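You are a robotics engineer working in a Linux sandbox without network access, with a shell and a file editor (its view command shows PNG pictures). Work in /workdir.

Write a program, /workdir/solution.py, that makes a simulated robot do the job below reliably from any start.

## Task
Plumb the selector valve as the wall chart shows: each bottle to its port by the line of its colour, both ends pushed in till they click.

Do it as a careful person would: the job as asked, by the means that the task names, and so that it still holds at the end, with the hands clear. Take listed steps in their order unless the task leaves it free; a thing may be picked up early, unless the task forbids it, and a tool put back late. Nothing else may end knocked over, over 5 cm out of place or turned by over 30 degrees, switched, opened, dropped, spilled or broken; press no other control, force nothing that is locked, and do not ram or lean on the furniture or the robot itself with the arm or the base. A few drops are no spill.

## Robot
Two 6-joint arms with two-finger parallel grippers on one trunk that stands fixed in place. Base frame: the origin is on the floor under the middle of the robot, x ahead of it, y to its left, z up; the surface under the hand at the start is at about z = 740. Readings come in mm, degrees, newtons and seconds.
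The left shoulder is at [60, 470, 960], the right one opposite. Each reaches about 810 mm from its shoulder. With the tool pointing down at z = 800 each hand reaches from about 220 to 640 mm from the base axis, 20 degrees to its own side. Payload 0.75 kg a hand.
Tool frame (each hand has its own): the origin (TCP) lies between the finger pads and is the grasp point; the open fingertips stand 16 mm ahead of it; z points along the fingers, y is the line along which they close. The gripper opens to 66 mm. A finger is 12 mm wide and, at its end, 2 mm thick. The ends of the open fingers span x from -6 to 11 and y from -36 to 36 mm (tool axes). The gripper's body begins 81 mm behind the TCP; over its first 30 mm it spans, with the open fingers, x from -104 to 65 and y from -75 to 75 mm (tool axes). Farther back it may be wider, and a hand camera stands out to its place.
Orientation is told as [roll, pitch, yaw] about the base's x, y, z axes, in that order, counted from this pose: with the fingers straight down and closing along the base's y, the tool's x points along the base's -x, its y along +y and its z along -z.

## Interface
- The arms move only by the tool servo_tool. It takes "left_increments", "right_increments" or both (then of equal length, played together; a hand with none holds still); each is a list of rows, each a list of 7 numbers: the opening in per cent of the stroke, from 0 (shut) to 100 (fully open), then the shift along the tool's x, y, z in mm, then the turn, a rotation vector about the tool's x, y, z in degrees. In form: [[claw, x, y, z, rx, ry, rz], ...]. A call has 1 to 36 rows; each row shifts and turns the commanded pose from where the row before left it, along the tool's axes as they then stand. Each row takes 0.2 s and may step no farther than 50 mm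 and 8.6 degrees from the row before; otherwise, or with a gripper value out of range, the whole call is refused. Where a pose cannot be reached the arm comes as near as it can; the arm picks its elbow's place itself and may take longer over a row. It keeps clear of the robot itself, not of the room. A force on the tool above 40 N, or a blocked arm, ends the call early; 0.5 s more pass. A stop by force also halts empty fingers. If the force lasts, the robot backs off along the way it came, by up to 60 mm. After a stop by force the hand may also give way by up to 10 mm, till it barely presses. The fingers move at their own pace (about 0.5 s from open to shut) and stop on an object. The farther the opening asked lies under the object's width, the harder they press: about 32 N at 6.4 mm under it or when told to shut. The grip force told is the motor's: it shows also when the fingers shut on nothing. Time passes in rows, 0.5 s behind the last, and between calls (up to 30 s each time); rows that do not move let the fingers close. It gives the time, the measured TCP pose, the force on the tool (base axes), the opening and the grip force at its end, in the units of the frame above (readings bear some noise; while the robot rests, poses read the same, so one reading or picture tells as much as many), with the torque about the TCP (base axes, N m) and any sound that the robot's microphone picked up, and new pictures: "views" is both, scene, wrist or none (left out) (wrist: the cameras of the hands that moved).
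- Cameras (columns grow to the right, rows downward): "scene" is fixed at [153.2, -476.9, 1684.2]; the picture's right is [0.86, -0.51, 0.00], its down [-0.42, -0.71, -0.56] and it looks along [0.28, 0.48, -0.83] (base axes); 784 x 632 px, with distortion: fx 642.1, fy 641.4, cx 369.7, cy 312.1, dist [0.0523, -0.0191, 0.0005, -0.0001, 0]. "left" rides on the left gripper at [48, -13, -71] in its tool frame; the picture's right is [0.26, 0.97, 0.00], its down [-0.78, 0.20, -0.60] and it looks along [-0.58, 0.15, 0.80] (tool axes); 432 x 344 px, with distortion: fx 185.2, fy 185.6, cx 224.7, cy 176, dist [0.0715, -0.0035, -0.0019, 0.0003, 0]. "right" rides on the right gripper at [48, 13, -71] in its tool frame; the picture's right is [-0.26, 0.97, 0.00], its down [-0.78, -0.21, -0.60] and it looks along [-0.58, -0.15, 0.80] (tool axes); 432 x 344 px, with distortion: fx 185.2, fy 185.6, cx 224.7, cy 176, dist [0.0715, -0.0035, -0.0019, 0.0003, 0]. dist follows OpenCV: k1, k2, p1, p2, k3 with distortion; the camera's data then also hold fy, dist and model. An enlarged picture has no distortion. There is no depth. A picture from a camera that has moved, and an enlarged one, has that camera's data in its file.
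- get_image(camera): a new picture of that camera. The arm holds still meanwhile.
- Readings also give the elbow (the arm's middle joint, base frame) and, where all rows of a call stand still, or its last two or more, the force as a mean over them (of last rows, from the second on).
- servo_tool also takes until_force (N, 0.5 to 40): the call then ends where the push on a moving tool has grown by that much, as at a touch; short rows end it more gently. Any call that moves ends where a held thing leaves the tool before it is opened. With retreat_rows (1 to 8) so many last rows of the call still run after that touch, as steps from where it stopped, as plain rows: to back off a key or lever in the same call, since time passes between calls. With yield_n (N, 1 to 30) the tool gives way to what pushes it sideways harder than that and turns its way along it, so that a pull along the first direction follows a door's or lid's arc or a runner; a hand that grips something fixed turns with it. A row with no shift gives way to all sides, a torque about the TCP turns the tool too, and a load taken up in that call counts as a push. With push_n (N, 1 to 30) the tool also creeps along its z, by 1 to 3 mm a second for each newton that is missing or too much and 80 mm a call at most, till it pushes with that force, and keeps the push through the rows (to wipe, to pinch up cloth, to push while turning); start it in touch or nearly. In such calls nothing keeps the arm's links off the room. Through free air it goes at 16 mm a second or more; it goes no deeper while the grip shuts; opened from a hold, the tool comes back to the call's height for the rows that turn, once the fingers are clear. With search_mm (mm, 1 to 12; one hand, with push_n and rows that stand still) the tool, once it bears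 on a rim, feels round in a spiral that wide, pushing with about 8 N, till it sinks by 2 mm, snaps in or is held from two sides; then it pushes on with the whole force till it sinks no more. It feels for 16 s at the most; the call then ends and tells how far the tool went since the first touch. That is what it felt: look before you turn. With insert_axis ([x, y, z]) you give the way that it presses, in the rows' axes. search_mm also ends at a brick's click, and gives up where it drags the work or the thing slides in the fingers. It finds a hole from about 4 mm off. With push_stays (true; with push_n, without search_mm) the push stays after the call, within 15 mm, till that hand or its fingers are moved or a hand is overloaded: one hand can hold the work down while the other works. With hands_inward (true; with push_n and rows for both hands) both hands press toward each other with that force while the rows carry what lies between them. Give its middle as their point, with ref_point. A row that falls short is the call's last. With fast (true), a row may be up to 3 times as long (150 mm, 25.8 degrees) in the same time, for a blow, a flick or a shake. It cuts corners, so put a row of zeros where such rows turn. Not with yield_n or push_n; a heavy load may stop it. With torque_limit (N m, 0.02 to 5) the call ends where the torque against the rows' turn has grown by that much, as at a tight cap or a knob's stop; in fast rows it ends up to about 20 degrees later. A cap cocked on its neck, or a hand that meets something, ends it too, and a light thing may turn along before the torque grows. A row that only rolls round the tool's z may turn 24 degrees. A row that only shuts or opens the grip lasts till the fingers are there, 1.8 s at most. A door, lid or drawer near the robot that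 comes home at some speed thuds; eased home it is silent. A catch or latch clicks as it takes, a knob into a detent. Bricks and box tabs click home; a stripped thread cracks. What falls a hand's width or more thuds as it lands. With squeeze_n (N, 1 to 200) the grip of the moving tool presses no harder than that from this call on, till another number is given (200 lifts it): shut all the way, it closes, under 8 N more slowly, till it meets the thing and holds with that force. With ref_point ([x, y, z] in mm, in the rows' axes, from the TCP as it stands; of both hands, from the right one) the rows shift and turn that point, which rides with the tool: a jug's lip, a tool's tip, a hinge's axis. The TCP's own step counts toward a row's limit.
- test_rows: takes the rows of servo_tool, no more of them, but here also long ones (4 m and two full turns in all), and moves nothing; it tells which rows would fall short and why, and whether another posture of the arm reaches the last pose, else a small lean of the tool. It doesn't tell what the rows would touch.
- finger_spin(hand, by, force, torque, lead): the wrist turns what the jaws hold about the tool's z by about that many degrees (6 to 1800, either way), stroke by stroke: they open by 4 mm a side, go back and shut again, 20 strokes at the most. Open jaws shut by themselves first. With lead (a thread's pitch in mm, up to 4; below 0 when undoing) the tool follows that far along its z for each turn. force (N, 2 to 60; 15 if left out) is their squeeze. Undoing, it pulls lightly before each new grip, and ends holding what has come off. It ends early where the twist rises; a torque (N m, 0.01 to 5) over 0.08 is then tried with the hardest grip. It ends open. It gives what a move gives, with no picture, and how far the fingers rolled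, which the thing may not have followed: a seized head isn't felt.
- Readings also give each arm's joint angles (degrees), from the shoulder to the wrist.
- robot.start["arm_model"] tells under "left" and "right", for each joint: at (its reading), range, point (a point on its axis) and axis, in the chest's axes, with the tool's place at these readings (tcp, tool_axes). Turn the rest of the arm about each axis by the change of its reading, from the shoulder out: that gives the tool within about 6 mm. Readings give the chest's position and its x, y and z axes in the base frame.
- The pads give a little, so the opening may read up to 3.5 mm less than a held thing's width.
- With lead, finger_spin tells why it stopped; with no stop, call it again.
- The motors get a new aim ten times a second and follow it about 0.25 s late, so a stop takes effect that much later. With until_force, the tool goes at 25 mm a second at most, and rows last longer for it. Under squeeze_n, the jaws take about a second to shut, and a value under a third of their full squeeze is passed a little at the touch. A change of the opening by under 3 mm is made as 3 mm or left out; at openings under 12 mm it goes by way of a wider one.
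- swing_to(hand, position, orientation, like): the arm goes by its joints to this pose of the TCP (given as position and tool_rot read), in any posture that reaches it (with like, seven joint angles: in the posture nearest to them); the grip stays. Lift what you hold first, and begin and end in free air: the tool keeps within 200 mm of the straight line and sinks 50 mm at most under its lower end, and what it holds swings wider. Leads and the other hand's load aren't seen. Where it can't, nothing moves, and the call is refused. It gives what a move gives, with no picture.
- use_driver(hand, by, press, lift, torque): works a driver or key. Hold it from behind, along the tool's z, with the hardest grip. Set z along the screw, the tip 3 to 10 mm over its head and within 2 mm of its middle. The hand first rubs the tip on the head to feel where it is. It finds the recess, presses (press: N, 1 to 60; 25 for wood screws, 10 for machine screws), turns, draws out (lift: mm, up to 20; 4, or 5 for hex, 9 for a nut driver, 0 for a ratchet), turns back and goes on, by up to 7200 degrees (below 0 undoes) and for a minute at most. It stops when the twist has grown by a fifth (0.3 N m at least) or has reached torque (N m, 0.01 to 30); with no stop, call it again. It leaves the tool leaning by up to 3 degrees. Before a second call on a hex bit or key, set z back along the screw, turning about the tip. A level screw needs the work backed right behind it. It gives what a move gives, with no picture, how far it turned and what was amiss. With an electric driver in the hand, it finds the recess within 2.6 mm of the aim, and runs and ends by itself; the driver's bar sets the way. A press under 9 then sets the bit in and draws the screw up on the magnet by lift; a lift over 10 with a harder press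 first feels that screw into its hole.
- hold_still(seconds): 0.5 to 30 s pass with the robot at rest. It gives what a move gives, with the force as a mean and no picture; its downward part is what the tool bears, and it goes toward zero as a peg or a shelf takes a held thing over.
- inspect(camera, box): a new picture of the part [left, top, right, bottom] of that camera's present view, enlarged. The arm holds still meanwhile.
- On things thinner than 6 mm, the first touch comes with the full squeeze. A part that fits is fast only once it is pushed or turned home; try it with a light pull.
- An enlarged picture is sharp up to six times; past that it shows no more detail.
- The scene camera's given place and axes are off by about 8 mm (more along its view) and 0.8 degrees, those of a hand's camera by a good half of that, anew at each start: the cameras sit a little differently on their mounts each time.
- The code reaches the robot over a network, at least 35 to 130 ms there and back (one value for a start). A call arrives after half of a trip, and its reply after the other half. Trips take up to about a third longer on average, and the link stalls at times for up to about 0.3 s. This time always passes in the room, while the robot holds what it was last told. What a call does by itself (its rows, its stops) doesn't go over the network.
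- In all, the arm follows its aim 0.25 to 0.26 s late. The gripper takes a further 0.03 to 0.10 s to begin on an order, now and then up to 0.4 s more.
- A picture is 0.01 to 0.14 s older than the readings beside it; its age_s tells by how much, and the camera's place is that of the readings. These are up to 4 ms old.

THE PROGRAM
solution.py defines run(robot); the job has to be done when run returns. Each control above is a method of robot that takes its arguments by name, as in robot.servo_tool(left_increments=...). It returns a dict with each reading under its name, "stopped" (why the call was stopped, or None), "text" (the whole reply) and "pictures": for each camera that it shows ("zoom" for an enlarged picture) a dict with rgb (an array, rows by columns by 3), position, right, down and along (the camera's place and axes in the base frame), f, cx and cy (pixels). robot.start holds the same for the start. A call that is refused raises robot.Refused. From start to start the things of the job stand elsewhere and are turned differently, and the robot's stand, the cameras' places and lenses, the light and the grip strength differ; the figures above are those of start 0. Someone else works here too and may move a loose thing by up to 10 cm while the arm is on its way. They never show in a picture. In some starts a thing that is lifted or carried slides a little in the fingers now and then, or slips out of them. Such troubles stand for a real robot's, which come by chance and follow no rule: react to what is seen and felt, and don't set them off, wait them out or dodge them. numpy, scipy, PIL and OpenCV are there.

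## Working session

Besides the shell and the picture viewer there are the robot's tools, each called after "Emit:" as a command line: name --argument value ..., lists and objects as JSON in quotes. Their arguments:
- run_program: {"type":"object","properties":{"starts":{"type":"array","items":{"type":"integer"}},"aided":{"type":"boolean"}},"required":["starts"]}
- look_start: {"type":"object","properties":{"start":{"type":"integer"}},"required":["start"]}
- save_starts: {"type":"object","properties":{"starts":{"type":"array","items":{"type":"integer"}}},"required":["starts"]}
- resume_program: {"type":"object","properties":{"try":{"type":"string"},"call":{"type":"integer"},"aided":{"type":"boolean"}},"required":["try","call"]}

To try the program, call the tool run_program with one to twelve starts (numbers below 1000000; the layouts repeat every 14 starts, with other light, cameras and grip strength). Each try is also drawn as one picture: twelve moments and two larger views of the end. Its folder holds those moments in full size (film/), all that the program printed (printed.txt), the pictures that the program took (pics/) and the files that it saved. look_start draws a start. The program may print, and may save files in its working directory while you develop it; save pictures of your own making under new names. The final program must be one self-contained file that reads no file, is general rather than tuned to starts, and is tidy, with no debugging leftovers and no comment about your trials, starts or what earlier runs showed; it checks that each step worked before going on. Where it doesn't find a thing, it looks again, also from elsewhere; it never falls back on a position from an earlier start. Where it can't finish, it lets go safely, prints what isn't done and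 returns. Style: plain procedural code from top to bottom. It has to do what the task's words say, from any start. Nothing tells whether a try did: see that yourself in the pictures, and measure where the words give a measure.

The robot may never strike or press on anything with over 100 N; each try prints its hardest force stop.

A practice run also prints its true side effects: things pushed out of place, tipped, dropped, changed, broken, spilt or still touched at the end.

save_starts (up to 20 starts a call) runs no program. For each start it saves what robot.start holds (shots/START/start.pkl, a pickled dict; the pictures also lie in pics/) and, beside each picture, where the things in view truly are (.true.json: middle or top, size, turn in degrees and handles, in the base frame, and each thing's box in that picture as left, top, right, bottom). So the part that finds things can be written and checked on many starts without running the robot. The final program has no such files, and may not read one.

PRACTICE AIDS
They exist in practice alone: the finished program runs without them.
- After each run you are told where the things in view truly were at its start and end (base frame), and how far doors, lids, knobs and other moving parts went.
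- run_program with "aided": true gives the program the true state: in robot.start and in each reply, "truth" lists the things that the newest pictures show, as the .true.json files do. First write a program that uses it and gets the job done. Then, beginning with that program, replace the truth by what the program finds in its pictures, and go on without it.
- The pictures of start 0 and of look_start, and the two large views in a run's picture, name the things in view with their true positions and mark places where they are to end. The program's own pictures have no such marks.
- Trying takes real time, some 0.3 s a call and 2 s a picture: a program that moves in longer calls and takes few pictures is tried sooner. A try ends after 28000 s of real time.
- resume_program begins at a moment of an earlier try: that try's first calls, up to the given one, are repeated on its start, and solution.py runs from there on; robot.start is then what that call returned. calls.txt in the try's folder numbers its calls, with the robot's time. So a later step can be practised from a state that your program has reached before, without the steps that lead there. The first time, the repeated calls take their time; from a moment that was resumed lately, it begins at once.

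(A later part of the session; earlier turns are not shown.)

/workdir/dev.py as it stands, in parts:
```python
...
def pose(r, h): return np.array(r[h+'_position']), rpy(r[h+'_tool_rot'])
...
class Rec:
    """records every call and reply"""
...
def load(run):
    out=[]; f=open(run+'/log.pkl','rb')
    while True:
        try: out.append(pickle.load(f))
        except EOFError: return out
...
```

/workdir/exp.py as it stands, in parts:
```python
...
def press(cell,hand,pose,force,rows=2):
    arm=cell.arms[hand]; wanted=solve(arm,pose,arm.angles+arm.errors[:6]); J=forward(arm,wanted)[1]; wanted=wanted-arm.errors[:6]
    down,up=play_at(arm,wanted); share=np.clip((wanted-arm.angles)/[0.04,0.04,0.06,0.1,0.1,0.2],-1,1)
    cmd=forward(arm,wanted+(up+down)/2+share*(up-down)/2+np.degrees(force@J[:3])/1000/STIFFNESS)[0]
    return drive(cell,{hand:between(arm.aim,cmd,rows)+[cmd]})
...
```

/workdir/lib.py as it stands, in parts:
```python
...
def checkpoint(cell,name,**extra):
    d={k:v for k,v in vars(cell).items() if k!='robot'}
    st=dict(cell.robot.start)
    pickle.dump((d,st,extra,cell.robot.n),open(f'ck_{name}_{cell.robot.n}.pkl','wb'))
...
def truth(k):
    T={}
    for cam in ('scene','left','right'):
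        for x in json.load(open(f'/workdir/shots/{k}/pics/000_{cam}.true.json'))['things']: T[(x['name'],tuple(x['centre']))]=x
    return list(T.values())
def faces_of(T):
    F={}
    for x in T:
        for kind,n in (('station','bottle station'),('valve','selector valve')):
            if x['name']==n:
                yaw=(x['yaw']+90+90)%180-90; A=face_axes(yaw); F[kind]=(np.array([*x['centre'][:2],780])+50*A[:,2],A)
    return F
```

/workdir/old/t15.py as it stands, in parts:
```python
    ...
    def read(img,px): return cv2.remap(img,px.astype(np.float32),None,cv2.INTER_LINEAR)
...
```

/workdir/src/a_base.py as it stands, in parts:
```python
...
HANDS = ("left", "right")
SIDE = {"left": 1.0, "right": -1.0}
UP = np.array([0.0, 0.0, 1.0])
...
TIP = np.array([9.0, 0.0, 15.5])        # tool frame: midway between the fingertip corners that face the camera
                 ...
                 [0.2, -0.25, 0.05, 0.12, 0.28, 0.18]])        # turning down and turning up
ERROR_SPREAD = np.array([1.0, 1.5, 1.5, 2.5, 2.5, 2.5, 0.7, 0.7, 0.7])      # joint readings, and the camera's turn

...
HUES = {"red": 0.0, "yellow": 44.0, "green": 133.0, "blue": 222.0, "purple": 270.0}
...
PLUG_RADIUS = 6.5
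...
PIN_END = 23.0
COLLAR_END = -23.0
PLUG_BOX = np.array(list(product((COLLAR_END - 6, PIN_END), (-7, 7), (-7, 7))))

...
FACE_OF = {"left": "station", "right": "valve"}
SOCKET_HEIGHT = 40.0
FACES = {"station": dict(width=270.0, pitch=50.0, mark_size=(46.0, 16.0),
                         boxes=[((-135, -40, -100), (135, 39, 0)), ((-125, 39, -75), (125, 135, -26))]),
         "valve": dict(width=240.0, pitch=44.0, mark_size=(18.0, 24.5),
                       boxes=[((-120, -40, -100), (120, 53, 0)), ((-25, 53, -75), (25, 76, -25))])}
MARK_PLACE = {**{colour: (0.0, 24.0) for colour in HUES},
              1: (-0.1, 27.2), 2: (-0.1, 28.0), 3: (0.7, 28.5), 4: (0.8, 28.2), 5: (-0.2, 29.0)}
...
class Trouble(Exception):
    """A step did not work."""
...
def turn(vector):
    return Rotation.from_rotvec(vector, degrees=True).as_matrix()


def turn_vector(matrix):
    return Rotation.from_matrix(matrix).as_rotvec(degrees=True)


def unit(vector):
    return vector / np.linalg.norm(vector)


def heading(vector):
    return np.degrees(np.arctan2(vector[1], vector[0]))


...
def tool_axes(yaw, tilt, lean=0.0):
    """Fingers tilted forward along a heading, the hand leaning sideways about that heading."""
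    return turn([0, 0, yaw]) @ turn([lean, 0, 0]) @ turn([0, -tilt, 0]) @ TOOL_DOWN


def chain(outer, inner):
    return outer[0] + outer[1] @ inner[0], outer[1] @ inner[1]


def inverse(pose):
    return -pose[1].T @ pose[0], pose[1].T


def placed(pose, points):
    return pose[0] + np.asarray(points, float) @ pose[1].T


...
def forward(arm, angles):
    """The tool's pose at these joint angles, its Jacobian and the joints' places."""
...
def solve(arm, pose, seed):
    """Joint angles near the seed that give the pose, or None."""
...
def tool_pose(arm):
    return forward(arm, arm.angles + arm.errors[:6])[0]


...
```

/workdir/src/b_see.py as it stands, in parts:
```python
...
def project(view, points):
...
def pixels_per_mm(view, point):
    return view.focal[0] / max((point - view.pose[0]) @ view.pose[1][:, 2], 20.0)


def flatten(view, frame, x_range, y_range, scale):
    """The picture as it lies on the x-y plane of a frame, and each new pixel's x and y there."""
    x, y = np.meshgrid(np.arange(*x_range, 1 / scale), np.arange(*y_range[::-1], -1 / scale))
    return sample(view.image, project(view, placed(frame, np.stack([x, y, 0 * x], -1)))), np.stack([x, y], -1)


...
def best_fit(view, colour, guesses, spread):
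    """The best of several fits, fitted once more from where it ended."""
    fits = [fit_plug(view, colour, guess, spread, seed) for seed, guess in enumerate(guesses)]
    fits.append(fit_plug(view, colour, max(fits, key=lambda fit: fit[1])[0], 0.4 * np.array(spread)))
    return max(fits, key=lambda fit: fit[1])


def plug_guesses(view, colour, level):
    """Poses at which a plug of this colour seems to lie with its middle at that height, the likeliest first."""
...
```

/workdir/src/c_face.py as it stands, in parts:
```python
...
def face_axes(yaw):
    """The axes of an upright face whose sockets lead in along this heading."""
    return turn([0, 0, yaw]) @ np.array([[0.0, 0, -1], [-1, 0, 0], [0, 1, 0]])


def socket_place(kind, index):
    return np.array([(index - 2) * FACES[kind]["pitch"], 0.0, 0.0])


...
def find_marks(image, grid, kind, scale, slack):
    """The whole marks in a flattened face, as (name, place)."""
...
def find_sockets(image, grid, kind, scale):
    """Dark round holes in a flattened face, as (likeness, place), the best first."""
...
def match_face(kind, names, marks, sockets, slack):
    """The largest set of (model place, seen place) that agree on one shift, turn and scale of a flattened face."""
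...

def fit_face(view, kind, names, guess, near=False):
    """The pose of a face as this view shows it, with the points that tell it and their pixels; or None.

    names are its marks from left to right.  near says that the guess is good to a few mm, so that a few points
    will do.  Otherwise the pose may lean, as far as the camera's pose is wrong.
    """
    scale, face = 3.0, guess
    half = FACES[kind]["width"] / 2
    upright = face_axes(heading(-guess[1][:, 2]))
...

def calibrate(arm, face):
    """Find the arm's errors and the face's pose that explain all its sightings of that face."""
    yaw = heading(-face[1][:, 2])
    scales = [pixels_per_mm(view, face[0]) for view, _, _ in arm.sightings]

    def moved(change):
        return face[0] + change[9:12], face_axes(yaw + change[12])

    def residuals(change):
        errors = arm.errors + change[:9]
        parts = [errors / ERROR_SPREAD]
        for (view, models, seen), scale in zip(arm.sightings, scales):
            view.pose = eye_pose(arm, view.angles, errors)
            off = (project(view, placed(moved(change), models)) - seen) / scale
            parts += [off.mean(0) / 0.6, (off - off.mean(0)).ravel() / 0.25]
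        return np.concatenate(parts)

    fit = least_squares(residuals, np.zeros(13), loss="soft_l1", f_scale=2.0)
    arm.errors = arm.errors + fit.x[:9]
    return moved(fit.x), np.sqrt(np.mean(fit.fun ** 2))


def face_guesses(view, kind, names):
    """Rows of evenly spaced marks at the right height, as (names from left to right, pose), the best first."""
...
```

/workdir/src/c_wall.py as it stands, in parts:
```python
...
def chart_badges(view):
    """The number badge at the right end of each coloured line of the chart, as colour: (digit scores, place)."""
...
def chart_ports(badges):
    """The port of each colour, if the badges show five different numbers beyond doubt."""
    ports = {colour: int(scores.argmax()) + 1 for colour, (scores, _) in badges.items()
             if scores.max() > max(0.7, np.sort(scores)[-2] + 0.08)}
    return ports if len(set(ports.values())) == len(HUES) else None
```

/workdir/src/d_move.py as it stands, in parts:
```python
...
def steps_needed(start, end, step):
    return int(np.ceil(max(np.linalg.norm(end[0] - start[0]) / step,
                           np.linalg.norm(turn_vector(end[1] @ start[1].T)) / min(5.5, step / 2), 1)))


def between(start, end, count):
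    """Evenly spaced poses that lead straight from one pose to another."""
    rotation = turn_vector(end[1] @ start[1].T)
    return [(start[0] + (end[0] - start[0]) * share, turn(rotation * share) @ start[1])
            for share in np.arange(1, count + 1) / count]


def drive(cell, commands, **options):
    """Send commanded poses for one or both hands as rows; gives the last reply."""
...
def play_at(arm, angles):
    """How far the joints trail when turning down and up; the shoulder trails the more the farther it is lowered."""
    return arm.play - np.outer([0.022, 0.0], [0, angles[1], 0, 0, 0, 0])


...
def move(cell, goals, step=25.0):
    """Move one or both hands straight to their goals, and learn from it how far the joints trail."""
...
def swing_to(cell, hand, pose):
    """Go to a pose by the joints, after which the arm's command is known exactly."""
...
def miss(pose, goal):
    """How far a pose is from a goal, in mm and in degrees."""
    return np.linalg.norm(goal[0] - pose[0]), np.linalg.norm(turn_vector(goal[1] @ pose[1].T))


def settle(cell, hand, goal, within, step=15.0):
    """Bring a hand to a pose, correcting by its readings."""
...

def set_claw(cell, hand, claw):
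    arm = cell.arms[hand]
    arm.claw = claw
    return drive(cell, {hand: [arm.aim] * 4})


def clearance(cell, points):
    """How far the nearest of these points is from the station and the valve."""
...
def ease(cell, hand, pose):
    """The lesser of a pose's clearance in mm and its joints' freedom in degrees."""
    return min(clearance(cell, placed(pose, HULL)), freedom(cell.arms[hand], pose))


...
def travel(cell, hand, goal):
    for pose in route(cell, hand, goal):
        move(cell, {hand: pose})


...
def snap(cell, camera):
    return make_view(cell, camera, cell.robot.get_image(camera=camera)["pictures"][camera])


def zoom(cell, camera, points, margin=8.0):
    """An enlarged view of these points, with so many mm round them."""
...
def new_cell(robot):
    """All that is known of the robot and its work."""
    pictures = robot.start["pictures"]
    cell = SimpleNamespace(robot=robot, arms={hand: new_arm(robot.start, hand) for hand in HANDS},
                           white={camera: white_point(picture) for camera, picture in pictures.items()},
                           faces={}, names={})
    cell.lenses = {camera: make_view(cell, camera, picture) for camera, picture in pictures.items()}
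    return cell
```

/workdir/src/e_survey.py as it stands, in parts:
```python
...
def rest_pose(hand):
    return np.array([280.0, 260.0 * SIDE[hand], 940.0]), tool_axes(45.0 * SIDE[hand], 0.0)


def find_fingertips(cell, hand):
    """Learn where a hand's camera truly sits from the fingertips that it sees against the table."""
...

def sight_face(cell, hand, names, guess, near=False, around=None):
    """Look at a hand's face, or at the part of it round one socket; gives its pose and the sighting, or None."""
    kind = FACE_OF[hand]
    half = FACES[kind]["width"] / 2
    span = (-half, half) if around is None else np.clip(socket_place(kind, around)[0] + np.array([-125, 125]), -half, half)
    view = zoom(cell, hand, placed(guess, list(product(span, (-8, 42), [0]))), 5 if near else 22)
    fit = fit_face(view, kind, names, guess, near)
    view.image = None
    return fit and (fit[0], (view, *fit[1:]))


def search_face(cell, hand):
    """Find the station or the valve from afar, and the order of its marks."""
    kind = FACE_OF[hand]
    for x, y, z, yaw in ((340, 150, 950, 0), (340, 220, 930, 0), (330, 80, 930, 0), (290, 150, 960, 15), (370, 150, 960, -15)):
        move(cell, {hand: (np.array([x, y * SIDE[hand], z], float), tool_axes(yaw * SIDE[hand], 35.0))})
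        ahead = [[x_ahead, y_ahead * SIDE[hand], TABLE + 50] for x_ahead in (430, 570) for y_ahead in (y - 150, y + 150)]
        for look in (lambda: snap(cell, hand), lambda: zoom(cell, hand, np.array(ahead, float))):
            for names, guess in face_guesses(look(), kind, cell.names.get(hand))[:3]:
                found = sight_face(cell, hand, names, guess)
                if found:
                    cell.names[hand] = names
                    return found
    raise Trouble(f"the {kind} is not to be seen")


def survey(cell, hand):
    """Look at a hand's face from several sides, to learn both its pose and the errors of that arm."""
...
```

```bash
cd /workdir && cat > u2.py <<'E'
from lib import *
P=dict(red=2,yellow=1,green=4,blue=5,purple=3)
for k in range(14):
    T=truth(k); F=faces_of(T)
    if len(F)<2: print(k,'missing'); continue
    out=[]
    for i,c in enumerate(P):
        a=placed(F['station'],socket_place('station',i)+[0,0,38]); b=placed(F['valve'],socket_place('valve',P[c]-1)+[0,0,38]); b2=placed(F['valve'],socket_place('valve',P[c]-1)+[0,70,46+30])
        out.append('%s %3.0f/%3.0f'%(c[0],np.linalg.norm(a-b),np.linalg.norm(a-b2)))
    pl=np.array([x['centre'] for x in T if 'connector' in x['name']])
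    print(k,*out,'| yaw %.0f %.0f'%tuple(heading(-F[n][1][:,2]) for n in ('station','valve')),F['station'][0][:2].round(),F['valve'][0][:2].round(),'plugs x',pl[:,0].min(),pl[:,0].max(),'y',pl[:,1].min(),pl[:,1].max())
E
python3 u2.py; python3 - <<'E'
import sys; sys.path.insert(0,'/workdir')
from dev import load
for n,kw,r in load('/workdir/runs/020_start0'):
    if r.get('heard'): print(repr(r['heard']), [k for k in r], r['text'])
E
```

```text
0 r 327/330 y 235/242 g 318/325 b 314/324 p 180/200 | yaw 28 7 [494. 115.] [ 551. -167.] plugs x 227.0 397.0 y -295.0 250.0
1 missing
2 missing
3 missing
4 r 342/348 y 249/257 g 330/337 b 324/331 p 187/199 | yaw -9 -11 [531. 127.] [ 502. -159.] plugs x 195.0 460.0 y -295.0 250.0
5 missing
6 missing
7 missing
8 missing
9 missing
10 missing
11 missing
12 missing
13 missing
'snap' ['stopped', 'text', 'time_s', 'left_position', 'left_tool_rot', 'left_contact_force', 'left_torque', 'left_finger_gap', 'left_grasp_force', 'left_joint angles', 'left_elbow', 'right_position', 'right_tool_rot', 'right_contact_force', 'right_torque', 'right_finger_gap', 'right_grasp_force', 'right_joint angles', 'right_elbow', "left joints allow a turn about the tool's z of", 'chest position', 'chest axes', 'heard', 'truth', 'pictures'] time_s: 134.6
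left_position: [505.4, 66.2, 790.7]
left_tool_rot: [-10.7, -22.3, 28.6]
left_contact_force: [-8.9, -8.2, 4.7]
left_torque: [0.09, 0.07, -0.07]
left_finger_gap: 12.2
left_grasp_force: 31.7
left_joint angles: [48.3, 51.8, 0.0, 63.0, -24.1, 51.5, 87.6]
left_elbow: [241.2, 266.1, 1099.1]
right_position: [474.3, -260.9, 874.7]
right_tool_rot: [-1.6, -25.7, 10.5]
right_contact_force: [1.0, 1.2, -2.1]
right_torque: [-0.01, 0.0, -0.01]
right_finger_gap: 12.2
right_grasp_force: 32.4
right_joint angles: [31.2, 16.3, 0.0, 109.9, -19.9, 31.7, 36.0]
right_elbow: [181.1, -397.0, 1231.0]
left joints allow a turn about the tool's z of: [260.0, -80.0]
chest position: [-0.2, -0.1, 960.0]
chest axes: [[1.0, 0.0, 0.0003], [0.0, 1.0, 0.0002], [-0.0003, -0.0002, 1.0]]
heard: snap
```

```bash
cd /workdir && python3 - <<'E'
from lib import *
for k in range(14):
    print(k,[(x['name'],x['centre'][:2],x.get('yaw')) for x in truth(k) if 'line' not in x['name'] and 'conn' not in x['name']])
E
```

```text
0 [('bottle station', [538.0, 138.0], -62.0), ('selector valve', [601.0, -161.0], -83.0)]
1 [('bottle station', [544.0, 148.0], -81.0)]
2 [('bottle station', [588.0, 217.0], -91.0)]
3 [('selector valve', [528.0, -65.0], -101.0)]
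4 [('selector valve', [551.0, -169.0], -101.0), ('bottle station', [580.0, 119.0], -99.0)]
5 [('selector valve', [561.0, -166.0], -97.0)]
6 [('bottle station', [570.0, 72.0], -92.0)]
7 [('bottle station', [510.0, 236.0], -90.0)]
8 [('selector valve', [577.0, -76.0], -86.0)]
9 [('bottle station', [568.0, 145.0], -79.0)]
10 [('selector valve', [552.0, -235.0], -112.0)]
11 [('selector valve', [612.0, -220.0], -87.0)]
12 [('selector valve', [573.0, -75.0], -90.0)]
13 [('bottle station', [492.0, 179.0], -93.0)]
```

```bash
cd /workdir && python3 - <<'E'
p='src/c_face.py'; s=open(p).read()
old=s[s.index("def fit_face("):s.index("def calibrate(")]
new='''def fit_face(view, kind, names, guess, spread):
    """The pose of a face as this view shows it, with the points that tell it and their pixels; or None.

    names are its marks from left to right.  spread tells how far the guess may be off, along and about the
    base's axes; the more of the pose is open, the more points it takes.
    """
    scale, face = 3.0, guess
    half = FACES[kind]["width"] / 2
    upright = face_axes(heading(-guess[1][:, 2]))
    near, any_height = spread[0] < 10, spread[2] > 10
    for slack in (0.03, 0.0) if near else (0.2, 0.06, 0.0):
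        margin = 10 + 200 * slack
        image, grid = flatten(view, face, (-half - margin, half + margin), (-margin, 40 + margin), scale)
        sockets = [at for _, at in find_sockets(image, grid, kind, scale)[:10]]
        pairs = match_face(kind, names, find_marks(image, grid, kind, scale, slack), sockets, slack)
        if len(pairs) < (3 if near else 4):
            return None
        models, places = np.array(pairs).transpose(1, 0, 2)
        seen = project(view, placed(face, places))
        noise = max(0.15 * pixels_per_mm(view, face[0]), 0.2)

        def moved(change):
            return guess[0] + change[:3], turn(change[3:]) @ upright

        def residuals(change):
            return np.r_[(project(view, placed(moved(change), models)) - seen).ravel() / noise, change / spread]

        fit = least_squares(residuals, least_squares(residuals, np.zeros(6)).x, loss="soft_l1")
        face = moved(fit.x)
    good = np.abs(fit.fun[:-6]).reshape(-1, 2).max(1) < 3
    if good.sum() < (3 if near else 4) or not near and np.ptp(models[good, 0]) < 80:
        return None
    if any_height and (good.sum() < 5 or (models[good, 1] == 0).sum() < 2):
        return None
    return face, models[good], seen[good]


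'''
s=s.replace(old,new); open(p,'w').write(s)

p='src/a_base.py'; s=open(p).read()
s=s.replace('''ERROR_SPREAD =''','''STIFFNESS = np.array([2.4, 2.8, 3.0, 1.7, 1.7, 0.5])            # N m for each degree that a joint trails
ERROR_SPREAD =''')
s=s.replace('''PLUG_BOX = np''','''HOME = -7.8                             # how far out from the face the end of a pin is that has clicked in
PLUG_BOX = np''')
s=s.replace('''MARK_PLACE = {''','''FACE_UNKNOWN = np.array([100, 100, 100, 3, 3, 30.0])
FACE_MOVED = np.array([100, 100, 1.5, 0.3, 0.3, 30])
FACE_KNOWN = np.array([2, 2, 2, 0.3, 0.3, 0.3])
MARK_PLACE = {''')
open(p,'w').write(s)

p='src/d_move.py'; s=open(p).read()
s=s.replace('''def set_claw(''','''def press(cell, hand, pose, force):
    """Lead the tool towards a pose close by, with each joint wound up by its share of a force on the work."""
    arm = cell.arms[hand]
    wanted = solve(arm, pose, arm.angles + arm.errors[:6])
    if wanted is None:
        raise Trouble(f"the {hand} hand cannot reach {np.round(pose[0])}")
    wind_up = np.degrees(force @ forward(arm, wanted)[1][:3]) / 1000 / STIFFNESS
    wanted = wanted - arm.errors[:6]
    down, up = play_at(arm, wanted)
    way = np.clip((wanted - arm.angles) / [0.04, 0.04, 0.06, 0.1, 0.1, 0.2], -1, 1)
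    command = forward(arm, wanted + (up + down) / 2 + way * (up - down) / 2 + wind_up)[0]
    return drive(cell, {hand: between(arm.aim, command, max(2, steps_needed(arm.aim, command, 15))) + [command]})


def set_claw(''')
s=s.replace("faces={}, names={})","faces={}, names={\"right\": [1, 2, 3, 4, 5]}, ports={}, seated=set())")
open(p,'w').write(s)

p='src/e_survey.py'; s=open(p).read()
old=s[s.index("def sight_face("):s.index("def search_face(")]
new='''def read_chart(cell):
    """The valve port that the wall chart gives for each colour."""
    for camera, y in (("scene", 0), ("right", 100), ("left", 100), ("right", 220), ("left", 220)):
        if camera in HANDS:
            move(cell, {camera: (np.array([360.0, y * SIDE[camera], 1030.0]), tool_axes(0.0, 45.0))})
        badges = chart_badges(snap(cell, camera))
        if badges:
            spots = np.array([spot for _, spot in badges.values()])
            closer = chart_badges(zoom(cell, camera, np.r_[spots, spots + [0, 250, 0]], 90))
            badges = {colour: max((found[colour] for found in (badges, closer) if colour in found), key=lambda badge: badge[0].max())
                      for colour in {*badges, *closer}}
        if camera in HANDS:
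            move(cell, {camera: rest_pose(camera)})
        ports = chart_ports(badges)
        if ports:
            return ports
    raise Trouble("the wall chart cannot be read")


def face_view(cell, hand, face, margin):
    half = FACES[FACE_OF[hand]]["width"] / 2
    return zoom(cell, hand, placed(face, list(product((-half, half), (-8, 42), [0]))), margin)


def sight_face(cell, hand, names, guess):
    """Look closely at a hand's face; gives its pose and the sighting, or None."""
    view = face_view(cell, hand, guess, 22)
    fit = fit_face(view, FACE_OF[hand], names, guess, FACE_UNKNOWN)
    view.image = None
    return fit and (fit[0], (view, *fit[1:]))


'''
s=s.replace(old,new); open(p,'w').write(s)
E
cat > src/f_job.py <<'E'

def check_face(cell, hand):
    """See from where the hand is that its face still stands as known, or where it stands now.  Tells whether it was seen."""
    kind, names, known = FACE_OF[hand], cell.names[hand], cell.faces[hand]
    view = face_view(cell, hand, known, 12)
    near, far = (fit_face(view, kind, names, known, spread) for spread in (FACE_KNOWN, FACE_MOVED))
    note("   face", hand, [fit and (len(fit[1]), chain(inverse(known), fit[0])[0], round(turn_vector(fit[0][1] @ known[1].T)[2], 1)) for fit in (near, far)])
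    if not near and not far:
        for _, guess in face_guesses(snap(cell, hand), kind, names)[:3]:
            guess = np.r_[guess[0][:2], known[0][2]], guess[1]
            far = far or fit_face(face_view(cell, hand, guess, 22), kind, names, guess, FACE_MOVED)
    if far and (not near or len(far[1]) >= len(near[1]) and np.any(miss(far[0], known) > np.array([5.0, 2.5]))):
        cell.faces[hand] = far[0][0], face_axes(heading(-far[0][1][:, 2]))
        note("   FACE MOVED", cell.faces[hand][0])
        return cell.faces[hand]
    return near and (near[0][0], known[1])


# ---------------------------------------------------------------- picking a plug up

LYING_SPREAD = np.array([8, 4, 4, 2, 3, 3, 7.0])
HELD_SPREAD = np.array([2, 2.5, 0.7, 2.5, 2, 12, 1.5])
SEATED_SPREAD = np.array([1.5, 3, 1.5, 1.5, 10, 2, 2])
GOOD_FIT = 1.5
SCANS = ((330, 200, 900, 80, -5), (300, 130, 930, 10, -5), (400, 250, 930, 80, -15), (270, 250, 930, 40, -15),
         (300, 20, 930, -20, -10), (300, 200, 900, 0, 5))


def other(hand):
    return HANDS[1 - HANDS.index(hand)]


def lying_level(cell, hand):
    return cell.faces[hand][0][2] - SOCKET_HEIGHT + PLUG_RADIUS - 2


def scan_pose(hand, scan=SCANS[0]):
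    x, y, z, yaw, tilt = scan
    return np.array([x, y * SIDE[hand], z], float), tool_axes(yaw * SIDE[hand], tilt)


def refit(cell, hand, colour, plug, spread):
    """Look closely at a plug whose pose is roughly known; gives its pose and how well that fits."""
    return best_fit(zoom(cell, hand, placed(plug, PLUG_BOX), 2 + 1.5 * spread[1]), colour, [plug, plug], spread)


def lying_guesses(cell, hand, view, colour):
    """Where plugs of a colour seem to lie on the table, this hand's end first."""
    guesses = [guess for guess in plug_guesses(view, colour, lying_level(cell, hand)) if clearance(cell, [guess[0]]) > 4]
    return sorted(guesses[:3], key=lambda guess: -SIDE[hand] * guess[0][1])


def far_to_near(cell):
    """The colours in the order in which no line has to be carried over a loose one."""
    ahead = {colour: [] for colour in HUES}
    for hand in HANDS:
        travel(cell, hand, scan_pose(hand))
        view = snap(cell, hand)
        for colour in HUES:
            ahead[colour] += [guess[0][0] for guess in lying_guesses(cell, hand, view, colour)[:1]]
    note("ahead", ahead)
    return sorted(HUES, key=lambda colour: -np.mean(ahead[colour] or [0.0]))


def find_plug(cell, hand, colour):
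    """The pose of a loose plug on the table that is this hand's to take."""
    partner = cell.arms[other(hand)]
    both_loose = partner.held is None and (partner.hand, colour) not in cell.seated
    for scan in SCANS:
        if partner.held and np.linalg.norm(scan_pose(hand, scan)[0] - tool_pose(partner)[0]) < 260:
            continue
        travel(cell, hand, scan_pose(hand, scan))
        for guess in lying_guesses(cell, hand, snap(cell, hand), colour):
            if both_loose and SIDE[hand] * guess[0][1] < -40:
                continue
            plug, quality = refit(cell, hand, colour, guess, LYING_SPREAD * [2, 1.5, 1.5, 2, 1, 1, 2])
            note("   seen", hand, colour, plug[0], round(heading(plug[1][:, 0])), round(quality, 2), round(lying_level(cell, hand), 1))
            if quality > GOOD_FIT and abs(plug[0][2] - lying_level(cell, hand)) < 18:
                return plug
    raise Trouble(f"the {hand} hand finds no loose {colour} plug")


def grip_pose(plug, style, up=0.0):
    """Where the tool takes a lying plug, or waits so many mm above that; style is (tilt, lean, skew)."""
    tilt, lean, skew = style
    yaw = heading(plug[1][:, 0])
    axes = tool_axes(yaw + skew, tilt, lean)
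    tip = [-6.0 - 0.4 * max(up - 12, 0), 0.0, up - 5.5 + 13 * abs(np.sin(np.radians(lean)))]
    return plug[0] + turn([0, 0, yaw]) @ tip - axes @ TIP, axes


def grip_style(cell, hand, plug):
    """The plainest way to take a plug that leaves the arm enough room, or None."""
    def room(style):
        return min(ease(cell, hand, grip_pose(plug, style, up)) for up in (0, 55))

    styles = sorted(product((25, 35, 45), (0, -10, 10, -18, 18), (0, -10, 10, -18, 18)),
                    key=lambda style: 0.5 * style[0] + abs(style[1]) + 0.7 * abs(style[2]))
    for needed in (10, 6, 3):
        for style in styles:
            if room(style) > needed:
                return style
    return None


def gripping(arm):
    return arm.claw == 0 and 10.0 < arm.gap < 14.5


def pick_up(cell, hand, colour):
    """Find this hand's end of a line and shut the fingers on its plug."""
    arm, partner = cell.arms[hand], cell.arms[other(hand)]
    arm.claw = 100.0
    plug = find_plug(cell, hand, colour)
    if partner.held and np.linalg.norm(plug[0] - tool_pose(partner)[0]) < 280:
        raise Trouble(f"the {colour} plugs lie too close together for both hands")
    style = grip_style(cell, hand, plug)
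    note("   style", style)
    if style is None:
        raise Trouble(f"the {hand} hand has no room to take the {colour} plug")
    arm.claw = 50.0
    travel(cell, hand, grip_pose(plug, style, 55))
    for up, claw, within in ((12, 50.0, 2.5), (0, 36.0, 1.3), (None, 0.0, None)):
        before = plug
        plug, quality = refit(cell, hand, colour, plug, LYING_SPREAD * (1.0 if claw else 0.5))
        note("   plug", up, plug[0], turn_vector(turn([0, 0, -heading(plug[1][:, 0])]) @ plug[1]), round(quality, 2))
        if quality < GOOD_FIT:
            raise Trouble(f"the {colour} plug is not where it lay")
        arm.claw = claw
        if claw:
            settle(cell, hand, grip_pose(plug, style, up), within)
    arm.held = chain(inverse(tool_pose(arm)), plug)[0] * [1, 0, 1], turn([0, style[0] - 180, 0])
    set_claw(cell, hand, 0.0)
    note("   gap", arm.gap, arm.held[0])
    if not gripping(arm):
        raise Trouble(f"the {hand} hand did not get the {colour} plug")


def check_hold(cell, hand, colour):
    """See how the plug sits in the fingers now."""
    arm = cell.arms[hand]
    for spread in (HELD_SPREAD, 2 * HELD_SPREAD):
        if not gripping(arm):
            break
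        plug, quality = refit(cell, hand, colour, chain(tool_pose(arm), arm.held), spread)
        note("   held", hand, chain(inverse(tool_pose(arm)), plug)[0], turn_vector(chain(inverse(tool_pose(arm)), plug)[1]), round(quality, 2), arm.gap)
        if quality > GOOD_FIT:
            arm.held = chain(inverse(tool_pose(arm)), plug)
            return
    raise Trouble(f"the {hand} hand has lost hold of the {colour} plug")


def lift(cell, hands):
    """Raise the held plugs, drawing them back along their line so that it stays slack."""
    goals = {}
    for hand in hands:
        arm = cell.arms[hand]
        position, axes = tool_pose(arm)
        goals[hand] = position + 60 * UP - 25 * (axes @ arm.held[1])[:, 0], axes
    move(cell, goals, 12)


# ---------------------------------------------------------------- pushing a plug in

def socket_index(cell, hand, colour):
    return cell.names[hand].index(colour if hand == "left" else cell.ports[colour])


def socket_of(cell, hand, colour, face=None):
    """The frame of the socket for this hand's end of a line."""
    face = face or cell.faces[hand]
    return placed(face, socket_place(FACE_OF[hand], socket_index(cell, hand, colour))), face[1]


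def plug_at(socket, lean, place):
    """The pose of a plug that points square at a socket, with its pin's end at a place in the socket's frame."""
    return placed(socket, np.add(place, [0, 0, PIN_END])), turn([0, 0, heading(-socket[1][:, 2])]) @ turn([lean, 0, 0])


def socket_pose(arm, socket, lean, place):
    return chain(plug_at(socket, lean, place), inverse(arm.held))


def pin_place(arm, socket):
    return placed(chain(inverse(socket), chain(tool_pose(arm), arm.held)), [PIN_END, 0, 0])


def socket_lean(cell, hand, socket):
    """How far the hand leans sideways to work at a socket with the most ease."""
    def room(lean):
        return min(ease(cell, hand, socket_pose(cell.arms[hand], socket, lean, place)) for place in ((0, 0, HOME), (0, 40, 20)))

    lean = max((-SIDE[hand] * lean for lean in range(-10, 36, 5)), key=lambda lean: min(room(lean), 40.0) - 0.3 * abs(lean))
    note("   lean", lean, round(room(lean)))
    if room(lean) < 3:
        raise Trouble(f"the {hand} hand has no room at its socket")
    return lean


LOOKOUT = (0, 100, 45)


def carry(cell, hands, colour):
    """Bring the first hand's plug over its socket, and the other end to where it is out of the way with the line slack."""
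    goals = {}
    for hand in hands:
        arm, socket = cell.arms[hand], socket_of(cell, hand, colour)
        if not goals:
            goals[hand] = socket_pose(arm, socket, socket_lean(cell, hand, socket), LOOKOUT)
            continue
        poses = [socket_pose(arm, socket, 0.0, (right, 70, out)) for right in range(-160, 260, 20) for out in (80, 130)]
        goals[hand] = min(poses, key=lambda pose: abs(np.linalg.norm(pose[0] - goals[hands[0]][0]) - 330) + 10 * max(20 - ease(cell, hand, pose), 0))
    move(cell, goals, 15)


def aim_at_hole(cell, hand, socket):
    """The socket's frame, shifted across the line of sight to where its hole is seen; or None."""
    view = zoom(cell, hand, [socket[0]], 15)
    holes = find_sockets(*flatten(view, socket, (-12, 12), (-12, 12), 4.0), FACE_OF[hand], 4.0)
    note("   hole", [(round(float(q), 2), p) for q, p in holes])
    if not holes:
        return None
    shift = socket[1][:, :2] @ holes[0][1]
    sight = unit(socket[0] + shift - view.pose[0])
    return socket[0] + shift - sight * (shift @ sight), socket[1]


def push_home(cell, hand, socket, lean):
    """Push the pin straight in with a rising force, and tell whether it went home."""
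    arm, inward = cell.arms[hand], -socket[1][:, 2]
    force, clicked = 0.0, False
    while force < 18 and not clicked:
        before = pin_place(arm, socket)
        reply = press(cell, hand, socket_pose(arm, socket, lean, (0, 0, before[2] - 2)), force * inward)
        pin = pin_place(arm, socket)
        note("   push", force, pin, arm.force @ socket[1], reply["stopped"], reply.get("heard"))
        clicked = "snap" in str(reply.get("heard"))
        if reply["stopped"] or np.hypot(*pin[:2]) > 4 or pin[2] < HOME - 5:
            break
        if pin[2] < 1.5 or before[2] - pin[2] < 0.7:
            force += 1.5
    pin = pin_place(arm, socket)
    press(cell, hand, socket_pose(arm, socket, lean, pin), np.zeros(3))
    if not clicked and pin[2] > HOME + 2:
        return False
    reply = press(cell, hand, socket_pose(arm, socket, lean, pin + [0, 0, 1]), -4.0 * inward)
    note("   pull", pin_place(arm, socket), reply.get("heard"))
    fast = pin_place(arm, socket)[2] < pin[2] + 2 and "pop" not in str(reply.get("heard"))
    press(cell, hand, socket_pose(arm, socket, lean, pin_place(arm, socket)), np.zeros(3))
    return fast


def let_go(cell, hand):
    """Open the fingers a little and raise them off the plug."""
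    arm = cell.arms[hand]
    set_claw(cell, hand, 36.0)
    arm.held = None
    position, axes = tool_pose(arm)
    back = turn([0, 0, heading(-axes[:, 0])]) @ [-1.0, 0.0, 0.0]
    move(cell, {hand: (position - 25 * axes[:, 2], axes)}, 10)
    arm.claw = 100.0
    move(cell, {hand: (position + 80 * UP + 40 * back, axes)}, 15)


def is_seated(cell, hand, colour, socket, lean):
    """Whether a plug is seen to stand home in its socket."""
    home = plug_at(socket, lean, (0, 0, HOME))
    plug, quality = refit(cell, hand, colour, home, SEATED_SPREAD)
    offset = chain(inverse(home), plug)[0]
    note("   seated?", hand, colour, offset, turn_vector(home[1].T @ plug[1]), round(quality, 2))
    return quality > GOOD_FIT and offset[0] > -3.0 and np.hypot(*offset[1:]) < 5


def plug_in(cell, hand, colour):
    """Push the held plug into its socket, let go and check that it stays."""
    arm = cell.arms[hand]
    face = check_face(cell, hand) or cell.faces[hand]
    socket = socket_of(cell, hand, colour, face)
    for attempt in range(4):
        check_hold(cell, hand, colour)
        lean = socket_lean(cell, hand, socket)
        if attempt == 0:
            move(cell, {hand: socket_pose(arm, socket, lean, (0, 30, 20))}, 15)
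        move(cell, {hand: socket_pose(arm, socket, lean, (0, 0, 14))}, 8)
        check_hold(cell, hand, colour)
        for out in (6, 3):
            socket = aim_at_hole(cell, hand, socket) or socket
            move(cell, {hand: socket_pose(arm, socket, lean, (0, 0, out))}, 4)
        if push_home(cell, hand, socket, lean):
            let_go(cell, hand)
            face = check_face(cell, hand) or cell.faces[hand]
            if not is_seated(cell, hand, colour, socket_of(cell, hand, colour, face), lean):
                note("   NOT SEATED")
            cell.seated.add((hand, colour))
            return
        move(cell, {hand: socket_pose(arm, socket, lean, (0, 0, 14))}, 6)
    raise Trouble(f"the {colour} plug does not click into the {FACE_OF[hand]}")


# ---------------------------------------------------------------- the job

def plumb(cell, colour):
    hands = [hand for hand in HANDS if (hand, colour) not in cell.seated]
    for hand in hands:
        note(colour, "pick", hand)
        pick_up(cell, hand, colour)
    lift(cell, hands)
    for hand in hands:
        check_hold(cell, hand, colour)
    while hands:
        note(colour, "insert", hands[0])
        carry(cell, hands, colour)
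        hand = hands.pop(0)
        plug_in(cell, hand, colour)
        travel(cell, hand, scan_pose(hand))


def prepare(cell):
    for hand in HANDS:
        swing_to(cell, hand, rest_pose(hand))
    cell.ports = read_chart(cell)
    note(cell.ports)
    for hand in HANDS:
        find_fingertips(cell, hand)
        survey(cell, hand)
        note(hand, len(cell.arms[hand].sightings), cell.arms[hand].errors, cell.faces[hand][0], heading(-cell.faces[hand][1][:, 2]))
        travel(cell, hand, rest_pose(hand))
E
cat >> lib.py <<'E'
_LOG={}
def note(*a):
    if 'f' not in _LOG: _LOG['f']=open('out.txt','w')
    r=_LOG.get('robot'); print(r.n if r else '',*a,file=_LOG['f'],flush=True)
def begin(robot):
    _LOG.clear(); robot=Rec(robot); _LOG['robot']=robot; return robot
E
cat > solution.py <<'E'
import sys; sys.path.insert(0,'/workdir')
from lib import *
import traceback
def run(robot):
    robot=begin(robot); cell=new_cell(robot)
    try:
        prepare(cell); order=far_to_near(cell); checkpoint(cell,'ready',order=order)
        for colour in order:
            plumb(cell,colour); snap(cell,'scene'); checkpoint(cell,colour,order=order)
    except Exception:
        note(traceback.format_exc()); snap(cell,'scene')
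E
python3 -c "import solution"
```

```text
(no output)
```

Emit:
run_program --starts '[0]' --aided true

```text
start 0: the program ran to its end; ended at 301 s after 249 calls; force stops 0; side effects: ln purple line a is still touched; ln purple line b is still touched; picture: runs/021_start0/film.png
truly, at the start (base frame, mm): green line middle [237.0, 9.0, 743.0]; green connector middle [227.0, 250.0, 747.0], turned -2.0 degrees; red line middle [272.0, -30.0, 743.0]; red connector middle [261.0, 210.0, 747.0], turned -10.0 degrees; red connector middle [283.0, -271.0, 747.0], turned -3.0 degrees; purple line middle [327.0, -22.0, 743.0]; purple connector middle [325.0, 219.0, 747.0], turned -7.0 degrees; purple connector middle [328.0, -263.0, 747.0], turned -4.0 degrees; yellow line middle [358.0, -55.0, 743.0]; yellow connector middle [356.0, 186.0, 747.0], turned -7.0 degrees; yellow connector middle [359.0, -295.0, 747.0], turned -6.0 degrees; blue line middle [395.0, -23.0, 743.0]; blue connector middle [392.0, 218.0, 747.0], turned -5.0 degrees; blue connector middle [397.0, -263.0, 747.0], turned -6.0 degrees; bottle station middle [538.0, 138.0, 826.0], turned -62.0 degrees; selector valve middle [601.0, -161.0, 797.0], turned -83.0 degrees
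truly, at the end (base frame, mm): green line middle [237.0, 9.0, 743.0]; green connector middle [227.0, 250.0, 747.0], turned -2.0 degrees; green connector middle [247.0, -232.0, 747.0], turned -6.0 degrees; red line middle [272.0, -30.0, 743.0]; red connector middle [261.0, 210.0, 747.0], turned -10.0 degrees; red connector middle [283.0, -271.0, 747.0], turned -3.0 degrees; purple line middle [403.0, -197.0, 834.0]; purple connector middle [483.0, -4.0, 878.0], turned -50.0 degrees; purple connector middle [479.0, -358.0, 850.0], turned -31.0 degrees; yellow line middle [383.0, -1.0, 756.0]; yellow connector middle [458.0, 151.0, 779.0], turned 3.0 degrees; yellow connector middle [525.0, -84.0, 779.0], turned -142.0 degrees; blue line middle [430.0, -118.0, 757.0]; blue connector middle [506.0, 63.0, 780.0], turned -62.0 degrees; blue connector middle [548.0, -255.0, 780.0], turned -142.0 degrees; bottle station middle [539.0, 138.0, 826.0], turned -62.0 degrees
```

```bash
cd /workdir; cat runs/021_start0/out.txt | cut -c1-200
```

```text
4 {'yellow': 1, 'blue': 5, 'green': 4, 'purple': 3, 'red': 2}
19 left 4 [ 0.   -0.32 -0.12  1.66 -2.43  3.28 -0.47 -0.38 -0.14] [503.63 107.76 787.1 ] 27.53053370948164
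37 right 6 [-0.   -0.62 -1.68  2.81  1.26 -1.26  0.25 -0.99 -0.02] [ 556.44 -151.87  793.92] 9.186321883017655
42 ahead {'red': [np.float64(270.47198331985527), np.float64(291.2650682773727)], 'yellow': [np.float64(364.28071170601584), np.float64(367.0994640490487)], 'green': [np.float64(236.68911447166698), n
42 blue pick left
45    seen left blue [401.32 216.79 750.8 ] 89 1.68 751.6
45    style (25, 0, -10)
47    plug 12 [402.7  213.29 752.82] [-1.11 -0.1  -0.  ] 1.71
49    plug 0 [402.03 212.35 752.19] [-1.3  -0.04 -0.  ] 1.72
53    plug None [401.94 211.3  752.35] [-0.92  0.28  0.  ] 1.68
54    gap 12.2 [ 2.89 -0.   12.18]
54 blue pick right
57    seen right blue [ 402.93 -249.26  759.47] -86 1.55 758.4
57    style (25, 0, 0)
59    plug 12 [ 400.93 -249.56  758.14] [ 1.02  0.87 -0.01] 1.78
61    plug 0 [ 401.11 -249.05  757.17] [ 1.03  0.61 -0.01] 1.75
66    plug None [ 401.25 -248.63  757.2 ] [ 0.7   0.74 -0.  ] 1.74
67    gap 12.2 [ 1.92 -0.   12.06]
69    held left [ 2.35  0.43 11.47] [   1.16 -154.23    5.  ] 1.74 12.2
70    held right [ 1.61  0.64 11.45] [  -1.2  -155.86    0.1 ] 1.72 12.2
70 blue insert left
70    lean -0.0 6
72    face left [(8, array([-0.7 , -0.32, -0.71]), np.float64(0.2)), (8, array([-0.67, -0.29, -0.69]), np.float64(0.3))]
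73    held left [ 2.26  0.45 11.7 ] [   0.94 -154.34    6.02] 1.7 12.2
73    lean -0.0 5
76    held left [ 1.8   0.44 12.03] [   0.58 -154.39    6.69] 1.73 12.2
77    hole [(0.98, array([ 0.59, -1.58]))]
79    hole [(0.85, array([-0.35, -0.52]))]
81    push 0.0 [0.66 1.28 1.38] [-6.14  3.4   3.12] None None
82    push 1.5 [0.71 1.37 0.65] [-9.97  1.7   5.07] None None
83    push 3.0 [0.67 1.09 0.15] [-0.09 -4.2   2.77] None None
84    push 4.5 [ 0.7   1.   -0.47] [-1.72  3.3   6.77] None None
85    push 6.0 [ 0.85  1.09 -0.87] [-3.2   7.1   9.16] None None
86    push 7.5 [ 0.68  1.41 -2.13] [-7.68  3.6   9.98] None None
87    push 9.0 [ 0.72  1.22 -2.44] [ 2.98 -1.    9.22] None None
88    push 10.5 [ 1.01  1.01 -3.2 ] [-0.8   4.7  12.78] None None
89    push 12.0 [ 1.22  0.76 -3.36] [-0.05 -3.3  13.51] None None
90    push 13.5 [ 1.13  0.77 -3.54] [ 7.28 -3.5  13.94] None None
91    push 15.0 [ 0.82  0.87 -7.6 ] [ 5.31 -4.7  14.27] None snap
93    pull [-0.07  1.2  -7.69] None
98    face left [(8, array([-0.58, -1.05, -0.23]), np.float64(0.3)), (8, array([-0.57, -1.08, -0.25]), np.float64(0.3))]
99    seated? left blue [1.83 0.24 1.07] [-1.49 -0.27 -0.08] 1.69
100 blue insert right
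100    lean 0.0 6
102    face right [(7, array([-0.15, -1.68,  1.32]), np.float64(0.2)), (7, array([-0.16, -1.7 ,  1.31]), np.float64(0.2))]
103    held right [ 2.27  0.13 11.13] [  -0.24 -155.33   -0.4 ] 1.7 12.2
103    lean 0.0 7
106    held right [ 2.29 -0.01 11.16] [  -0.21 -155.85    0.16] 1.74 12.2
107    hole [(0.62, array([0.23, 0.5 ]))]
109    hole []
111    push 0.0 [ 0.51 -0.26  4.16] [ 2.57  7.1  11.66] None None
112    push 1.5 [ 0.57 -0.26  4.07] [ 4.11  6.9  17.18] None None
113    push 3.0 [ 0.51 -0.28  4.07] [ 2.17  6.1  17.88] None None
114    push 4.5 [ 0.42 -0.27  3.96] [ 4.64  8.1  21.42] None None
115    push 6.0 [ 0.52 -0.5   3.89] [ 2.57  8.5  21.69] None None
116    push 7.5 [ 0.43 -0.47  3.86] [ 4.25  8.4  26.32] None None
117    push 9.0 [-0.08  0.31  3.06] [ 4.69  8.7  24.26] None None
118    push 9.0 [ 0.12  1.67 -0.88] [ 1.66  0.8  16.68] None None
119    push 10.5 [ 0.13  1.73 -5.6 ] [ 2.28  1.5  20.33] None snap
121    pull [-0.08  1.85 -4.36] None
126    face right [(5, array([-0.06, -2.04,  1.36]), np.float64(0.5)), (5, array([-0.1 , -2.14,  1.25]), np.float64(0.6))]
127    seated? right blue [-1.76  0.36  4.14] [ 0.77 -3.16  0.11] 1.73
129 yellow pick left
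132    seen left yellow [365.28 183.94 748.53] 84 1.79 751.6
132    style (25, 0, 0)
134    plug 12 [366.8  180.25 752.04] [-1.99 -0.2  -0.  ] 1.71
136    plug 0 [366.2  178.67 752.12] [-1.61  0.06  0.  ] 1.75
138    plug None [365.97 177.97 752.28] [-1.2   0.18  0.  ] 1.77
139    gap 12.2 [ 1.76  0.   12.77]
139 yellow pick right
142    seen right yellow [ 366.69 -283.42  759.48] -88 1.79 758.4
142    style (25, 0, 0)
144    plug 12 [ 364.07 -283.64  756.59] [ 0.75  0.82 -0.01] 1.77
146    plug 0 [ 364.84 -282.77  755.78] [ 0.53  0.88 -0.  ] 1.74
150    plug None [ 364.68 -282.67  755.73] [ 0.5   0.65 -0.  ] 1.73
151    gap 12.2 [ 0.78  0.   13.5 ]
153    held left [ 1.42  0.87 12.89] [  -0.31 -154.92    0.09] 1.79 12.2
154    held right [ 0.39  0.99 12.33] [  -1.   -154.73   -2.78] 1.75 12.2
154 yellow insert left
154    lean -0.0 7
156    face left [(7, array([-0.79, -1.54, -0.37]), np.float64(0.0)), (7, array([-0.79, -1.5 , -0.34]), np.float64(0.1))]
157    held left [ 0.68  0.84 13.99] [  -0.68 -155.99    0.29] 1.7 12.2
157    lean -0.0 7
160    held left [ 1.54  0.39 12.85] [  -0.61 -154.97   -0.04] 1.74 12.2
161    hole [(0.98, array([ 0.67, -1.07]))]
163    hole [(0.97, array([-0.06, -0.05]))]
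165    push 0.0 [ 0.75 -0.39  1.9 ] [-7.53  1.7   3.41] None None
166    push 1.5 [0.45 0.37 2.02] [-3.78 -3.6   4.01] None None
167    push 3.0 [ 0.25 -0.15  1.12] [ 4.82 -2.9   3.08] None None
168    push 4.5 [ 0.28 -0.16  0.62] [ 5.2  -3.5   4.52] None None
169    push 6.0 [0.33 0.29 0.26] [0.79 2.9  6.5 ] None None
170    push 7.5 [ 0.41  0.24 -0.8 ] [-5.92  2.7   8.98] None None
171    push 9.0 [ 0.46  0.21 -1.71] [-5.9   3.   13.05] None None
172    push 10.5 [ 0.59 -0.08 -2.29] [-4.5   6.3  14.68] None None
173    push 12.0 [ 0.63 -0.01 -2.43] [-5.46  3.4  15.88] None None
174    push 13.5 [ 0.61 -0.11 -2.6 ] [ 1.93  2.8  15.78] None None
175    push 15.0 [ 0.49  0.19 -6.45] [ 3.59 -1.3  14.95] None snap
177    pull [-0.15  0.25 -6.45] None
182    face left [(5, array([-0.59, -1.62,  0.29]), np.float64(-0.2)), (5, array([-0.57, -1.62,  0.29]), np.float64(-0.2))]
183    seated? left yellow [ 0.86 -0.01  1.  ] [-1.16 -2.69  0.22] 1.73
184 yellow insert right
184    lean 0.0 8
186    face right [(6, array([ 2.09, -1.58,  0.07]), np.float64(0.2)), (6, array([ 2.06, -1.52,  0.13]), np.float64(0.3))]
187    held right [ 0.97  0.28 11.72] [  -0.45 -154.81   -2.86] 1.78 12.2
187    lean 0.0 7
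190    held right [ 1.02 -0.17 12.36] [  -0.12 -154.74   -1.91] 1.77 12.2
191    hole [(0.71, array([0.25, 0.25]))]
193    hole []
195    push 0.0 [-0.74  0.26  4.85] [ 4.23  4.7  11.42] None None
196    push 1.5 [-0.89  0.16  4.83] [ 8.4   6.6  16.96] None None
197    push 3.0 [-0.87  0.17  4.72] [ 7.    6.9  16.83] None None
198    push 4.5 [-1.04 -0.17  4.64] [ 7.29  8.3  21.34] None None
199    push 6.0 [-1.2  -0.29  4.72] [-3.3   0.3   5.34] None None
200    push 7.5 [-1.12 -0.44  4.46] [ 6.95  6.4  22.8 ] None None
201    push 9.0 [-0.3   1.31  0.28] [ 2.45  1.3  13.67] None None
202    push 10.5 [-0.17  1.54 -4.49] [ 3.01 -1.5  14.57] None snap
204    pull [ 0.02  1.56 -3.1 ] None
209    face right [(6, array([ 1.86, -1.22,  0.78]), np.float64(0.1)), (6, array([ 1.8 , -1.18,  0.84]), np.float64(0.2))]
210    seated? right yellow [-2.95  0.13  3.65] [ 0.24 -3.03  0.06] 1.75
212 purple pick left
215    seen left purple [334.91 219.08 750.83] 90 1.64 751.6
215    style (25, 0, 0)
217    plug 12 [336.19 215.15 751.97] [-0.22 -0.15 -0.  ] 1.66
220    plug 0 [335.3  214.09 751.06] [-0.43 -0.01 -0.  ] 1.65
226    plug None [335.31 213.53 751.25] [-0.57 -0.12 -0.  ] 1.62
227    gap 12.2 [ 0.74 -0.   11.98]
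227 purple pick right
230    seen right purple [ 334.11 -250.79  759.02] -84 1.76 758.4
230    style (25, 0, 0)
232    plug 12 [ 331.37 -248.92  756.77] [ 0.33  1.04 -0.  ] 1.76
234    plug 0 [ 331.72 -248.72  755.72] [ 0.29  0.91 -0.  ] 1.72
241    plug None [ 331.79 -248.46  755.36] [-0.03  0.61  0.  ] 1.65
242    gap 12.2 [ 1.84  0.   11.88]
244    held left [ 1.26  0.63 11.17] [  -1.25 -155.82    1.69] 1.69 12.2
245    held right [ 2.2   0.52 10.65] [   0.91 -154.48   -2.16] 1.69 12.2
245 purple insert left
245    lean -15.0 6
247    face left [(5, array([-0.86, -0.81, -0.51]), np.float64(0.3)), (6, array([-0.85, -0.75, -0.47]), np.float64(0.5))]
248    held left [ 1.09  0.96 11.59] [  -1.9  -159.39    1.56] 1.62 12.2
248    lean -10.0 -3
248 Traceback (most recent call last):
  File "solution.py", line 9, in run
    plumb(cell,colour); snap(cell,'scene'); checkpoint(cell,colour,order=order)
    ~~~~~^^^^^^^^^^^^^
  File "/workdir/src/f_job.py", line 314, in plumb
    plug_in(cell, hand, colour)
    ~~~~~~~^^^^^^^^^^^^^^^^^^^^
  File "/workdir/src/f_job.py", line 281, in plug_in
    lean = socket_lean(cell, hand, socket)
  File "/workdir/src/f_job.py", line 196, in socket_lean
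    raise Trouble(f"the {hand} hand has no room at its socket")
lib.Trouble: the left hand has no room at its socket
```

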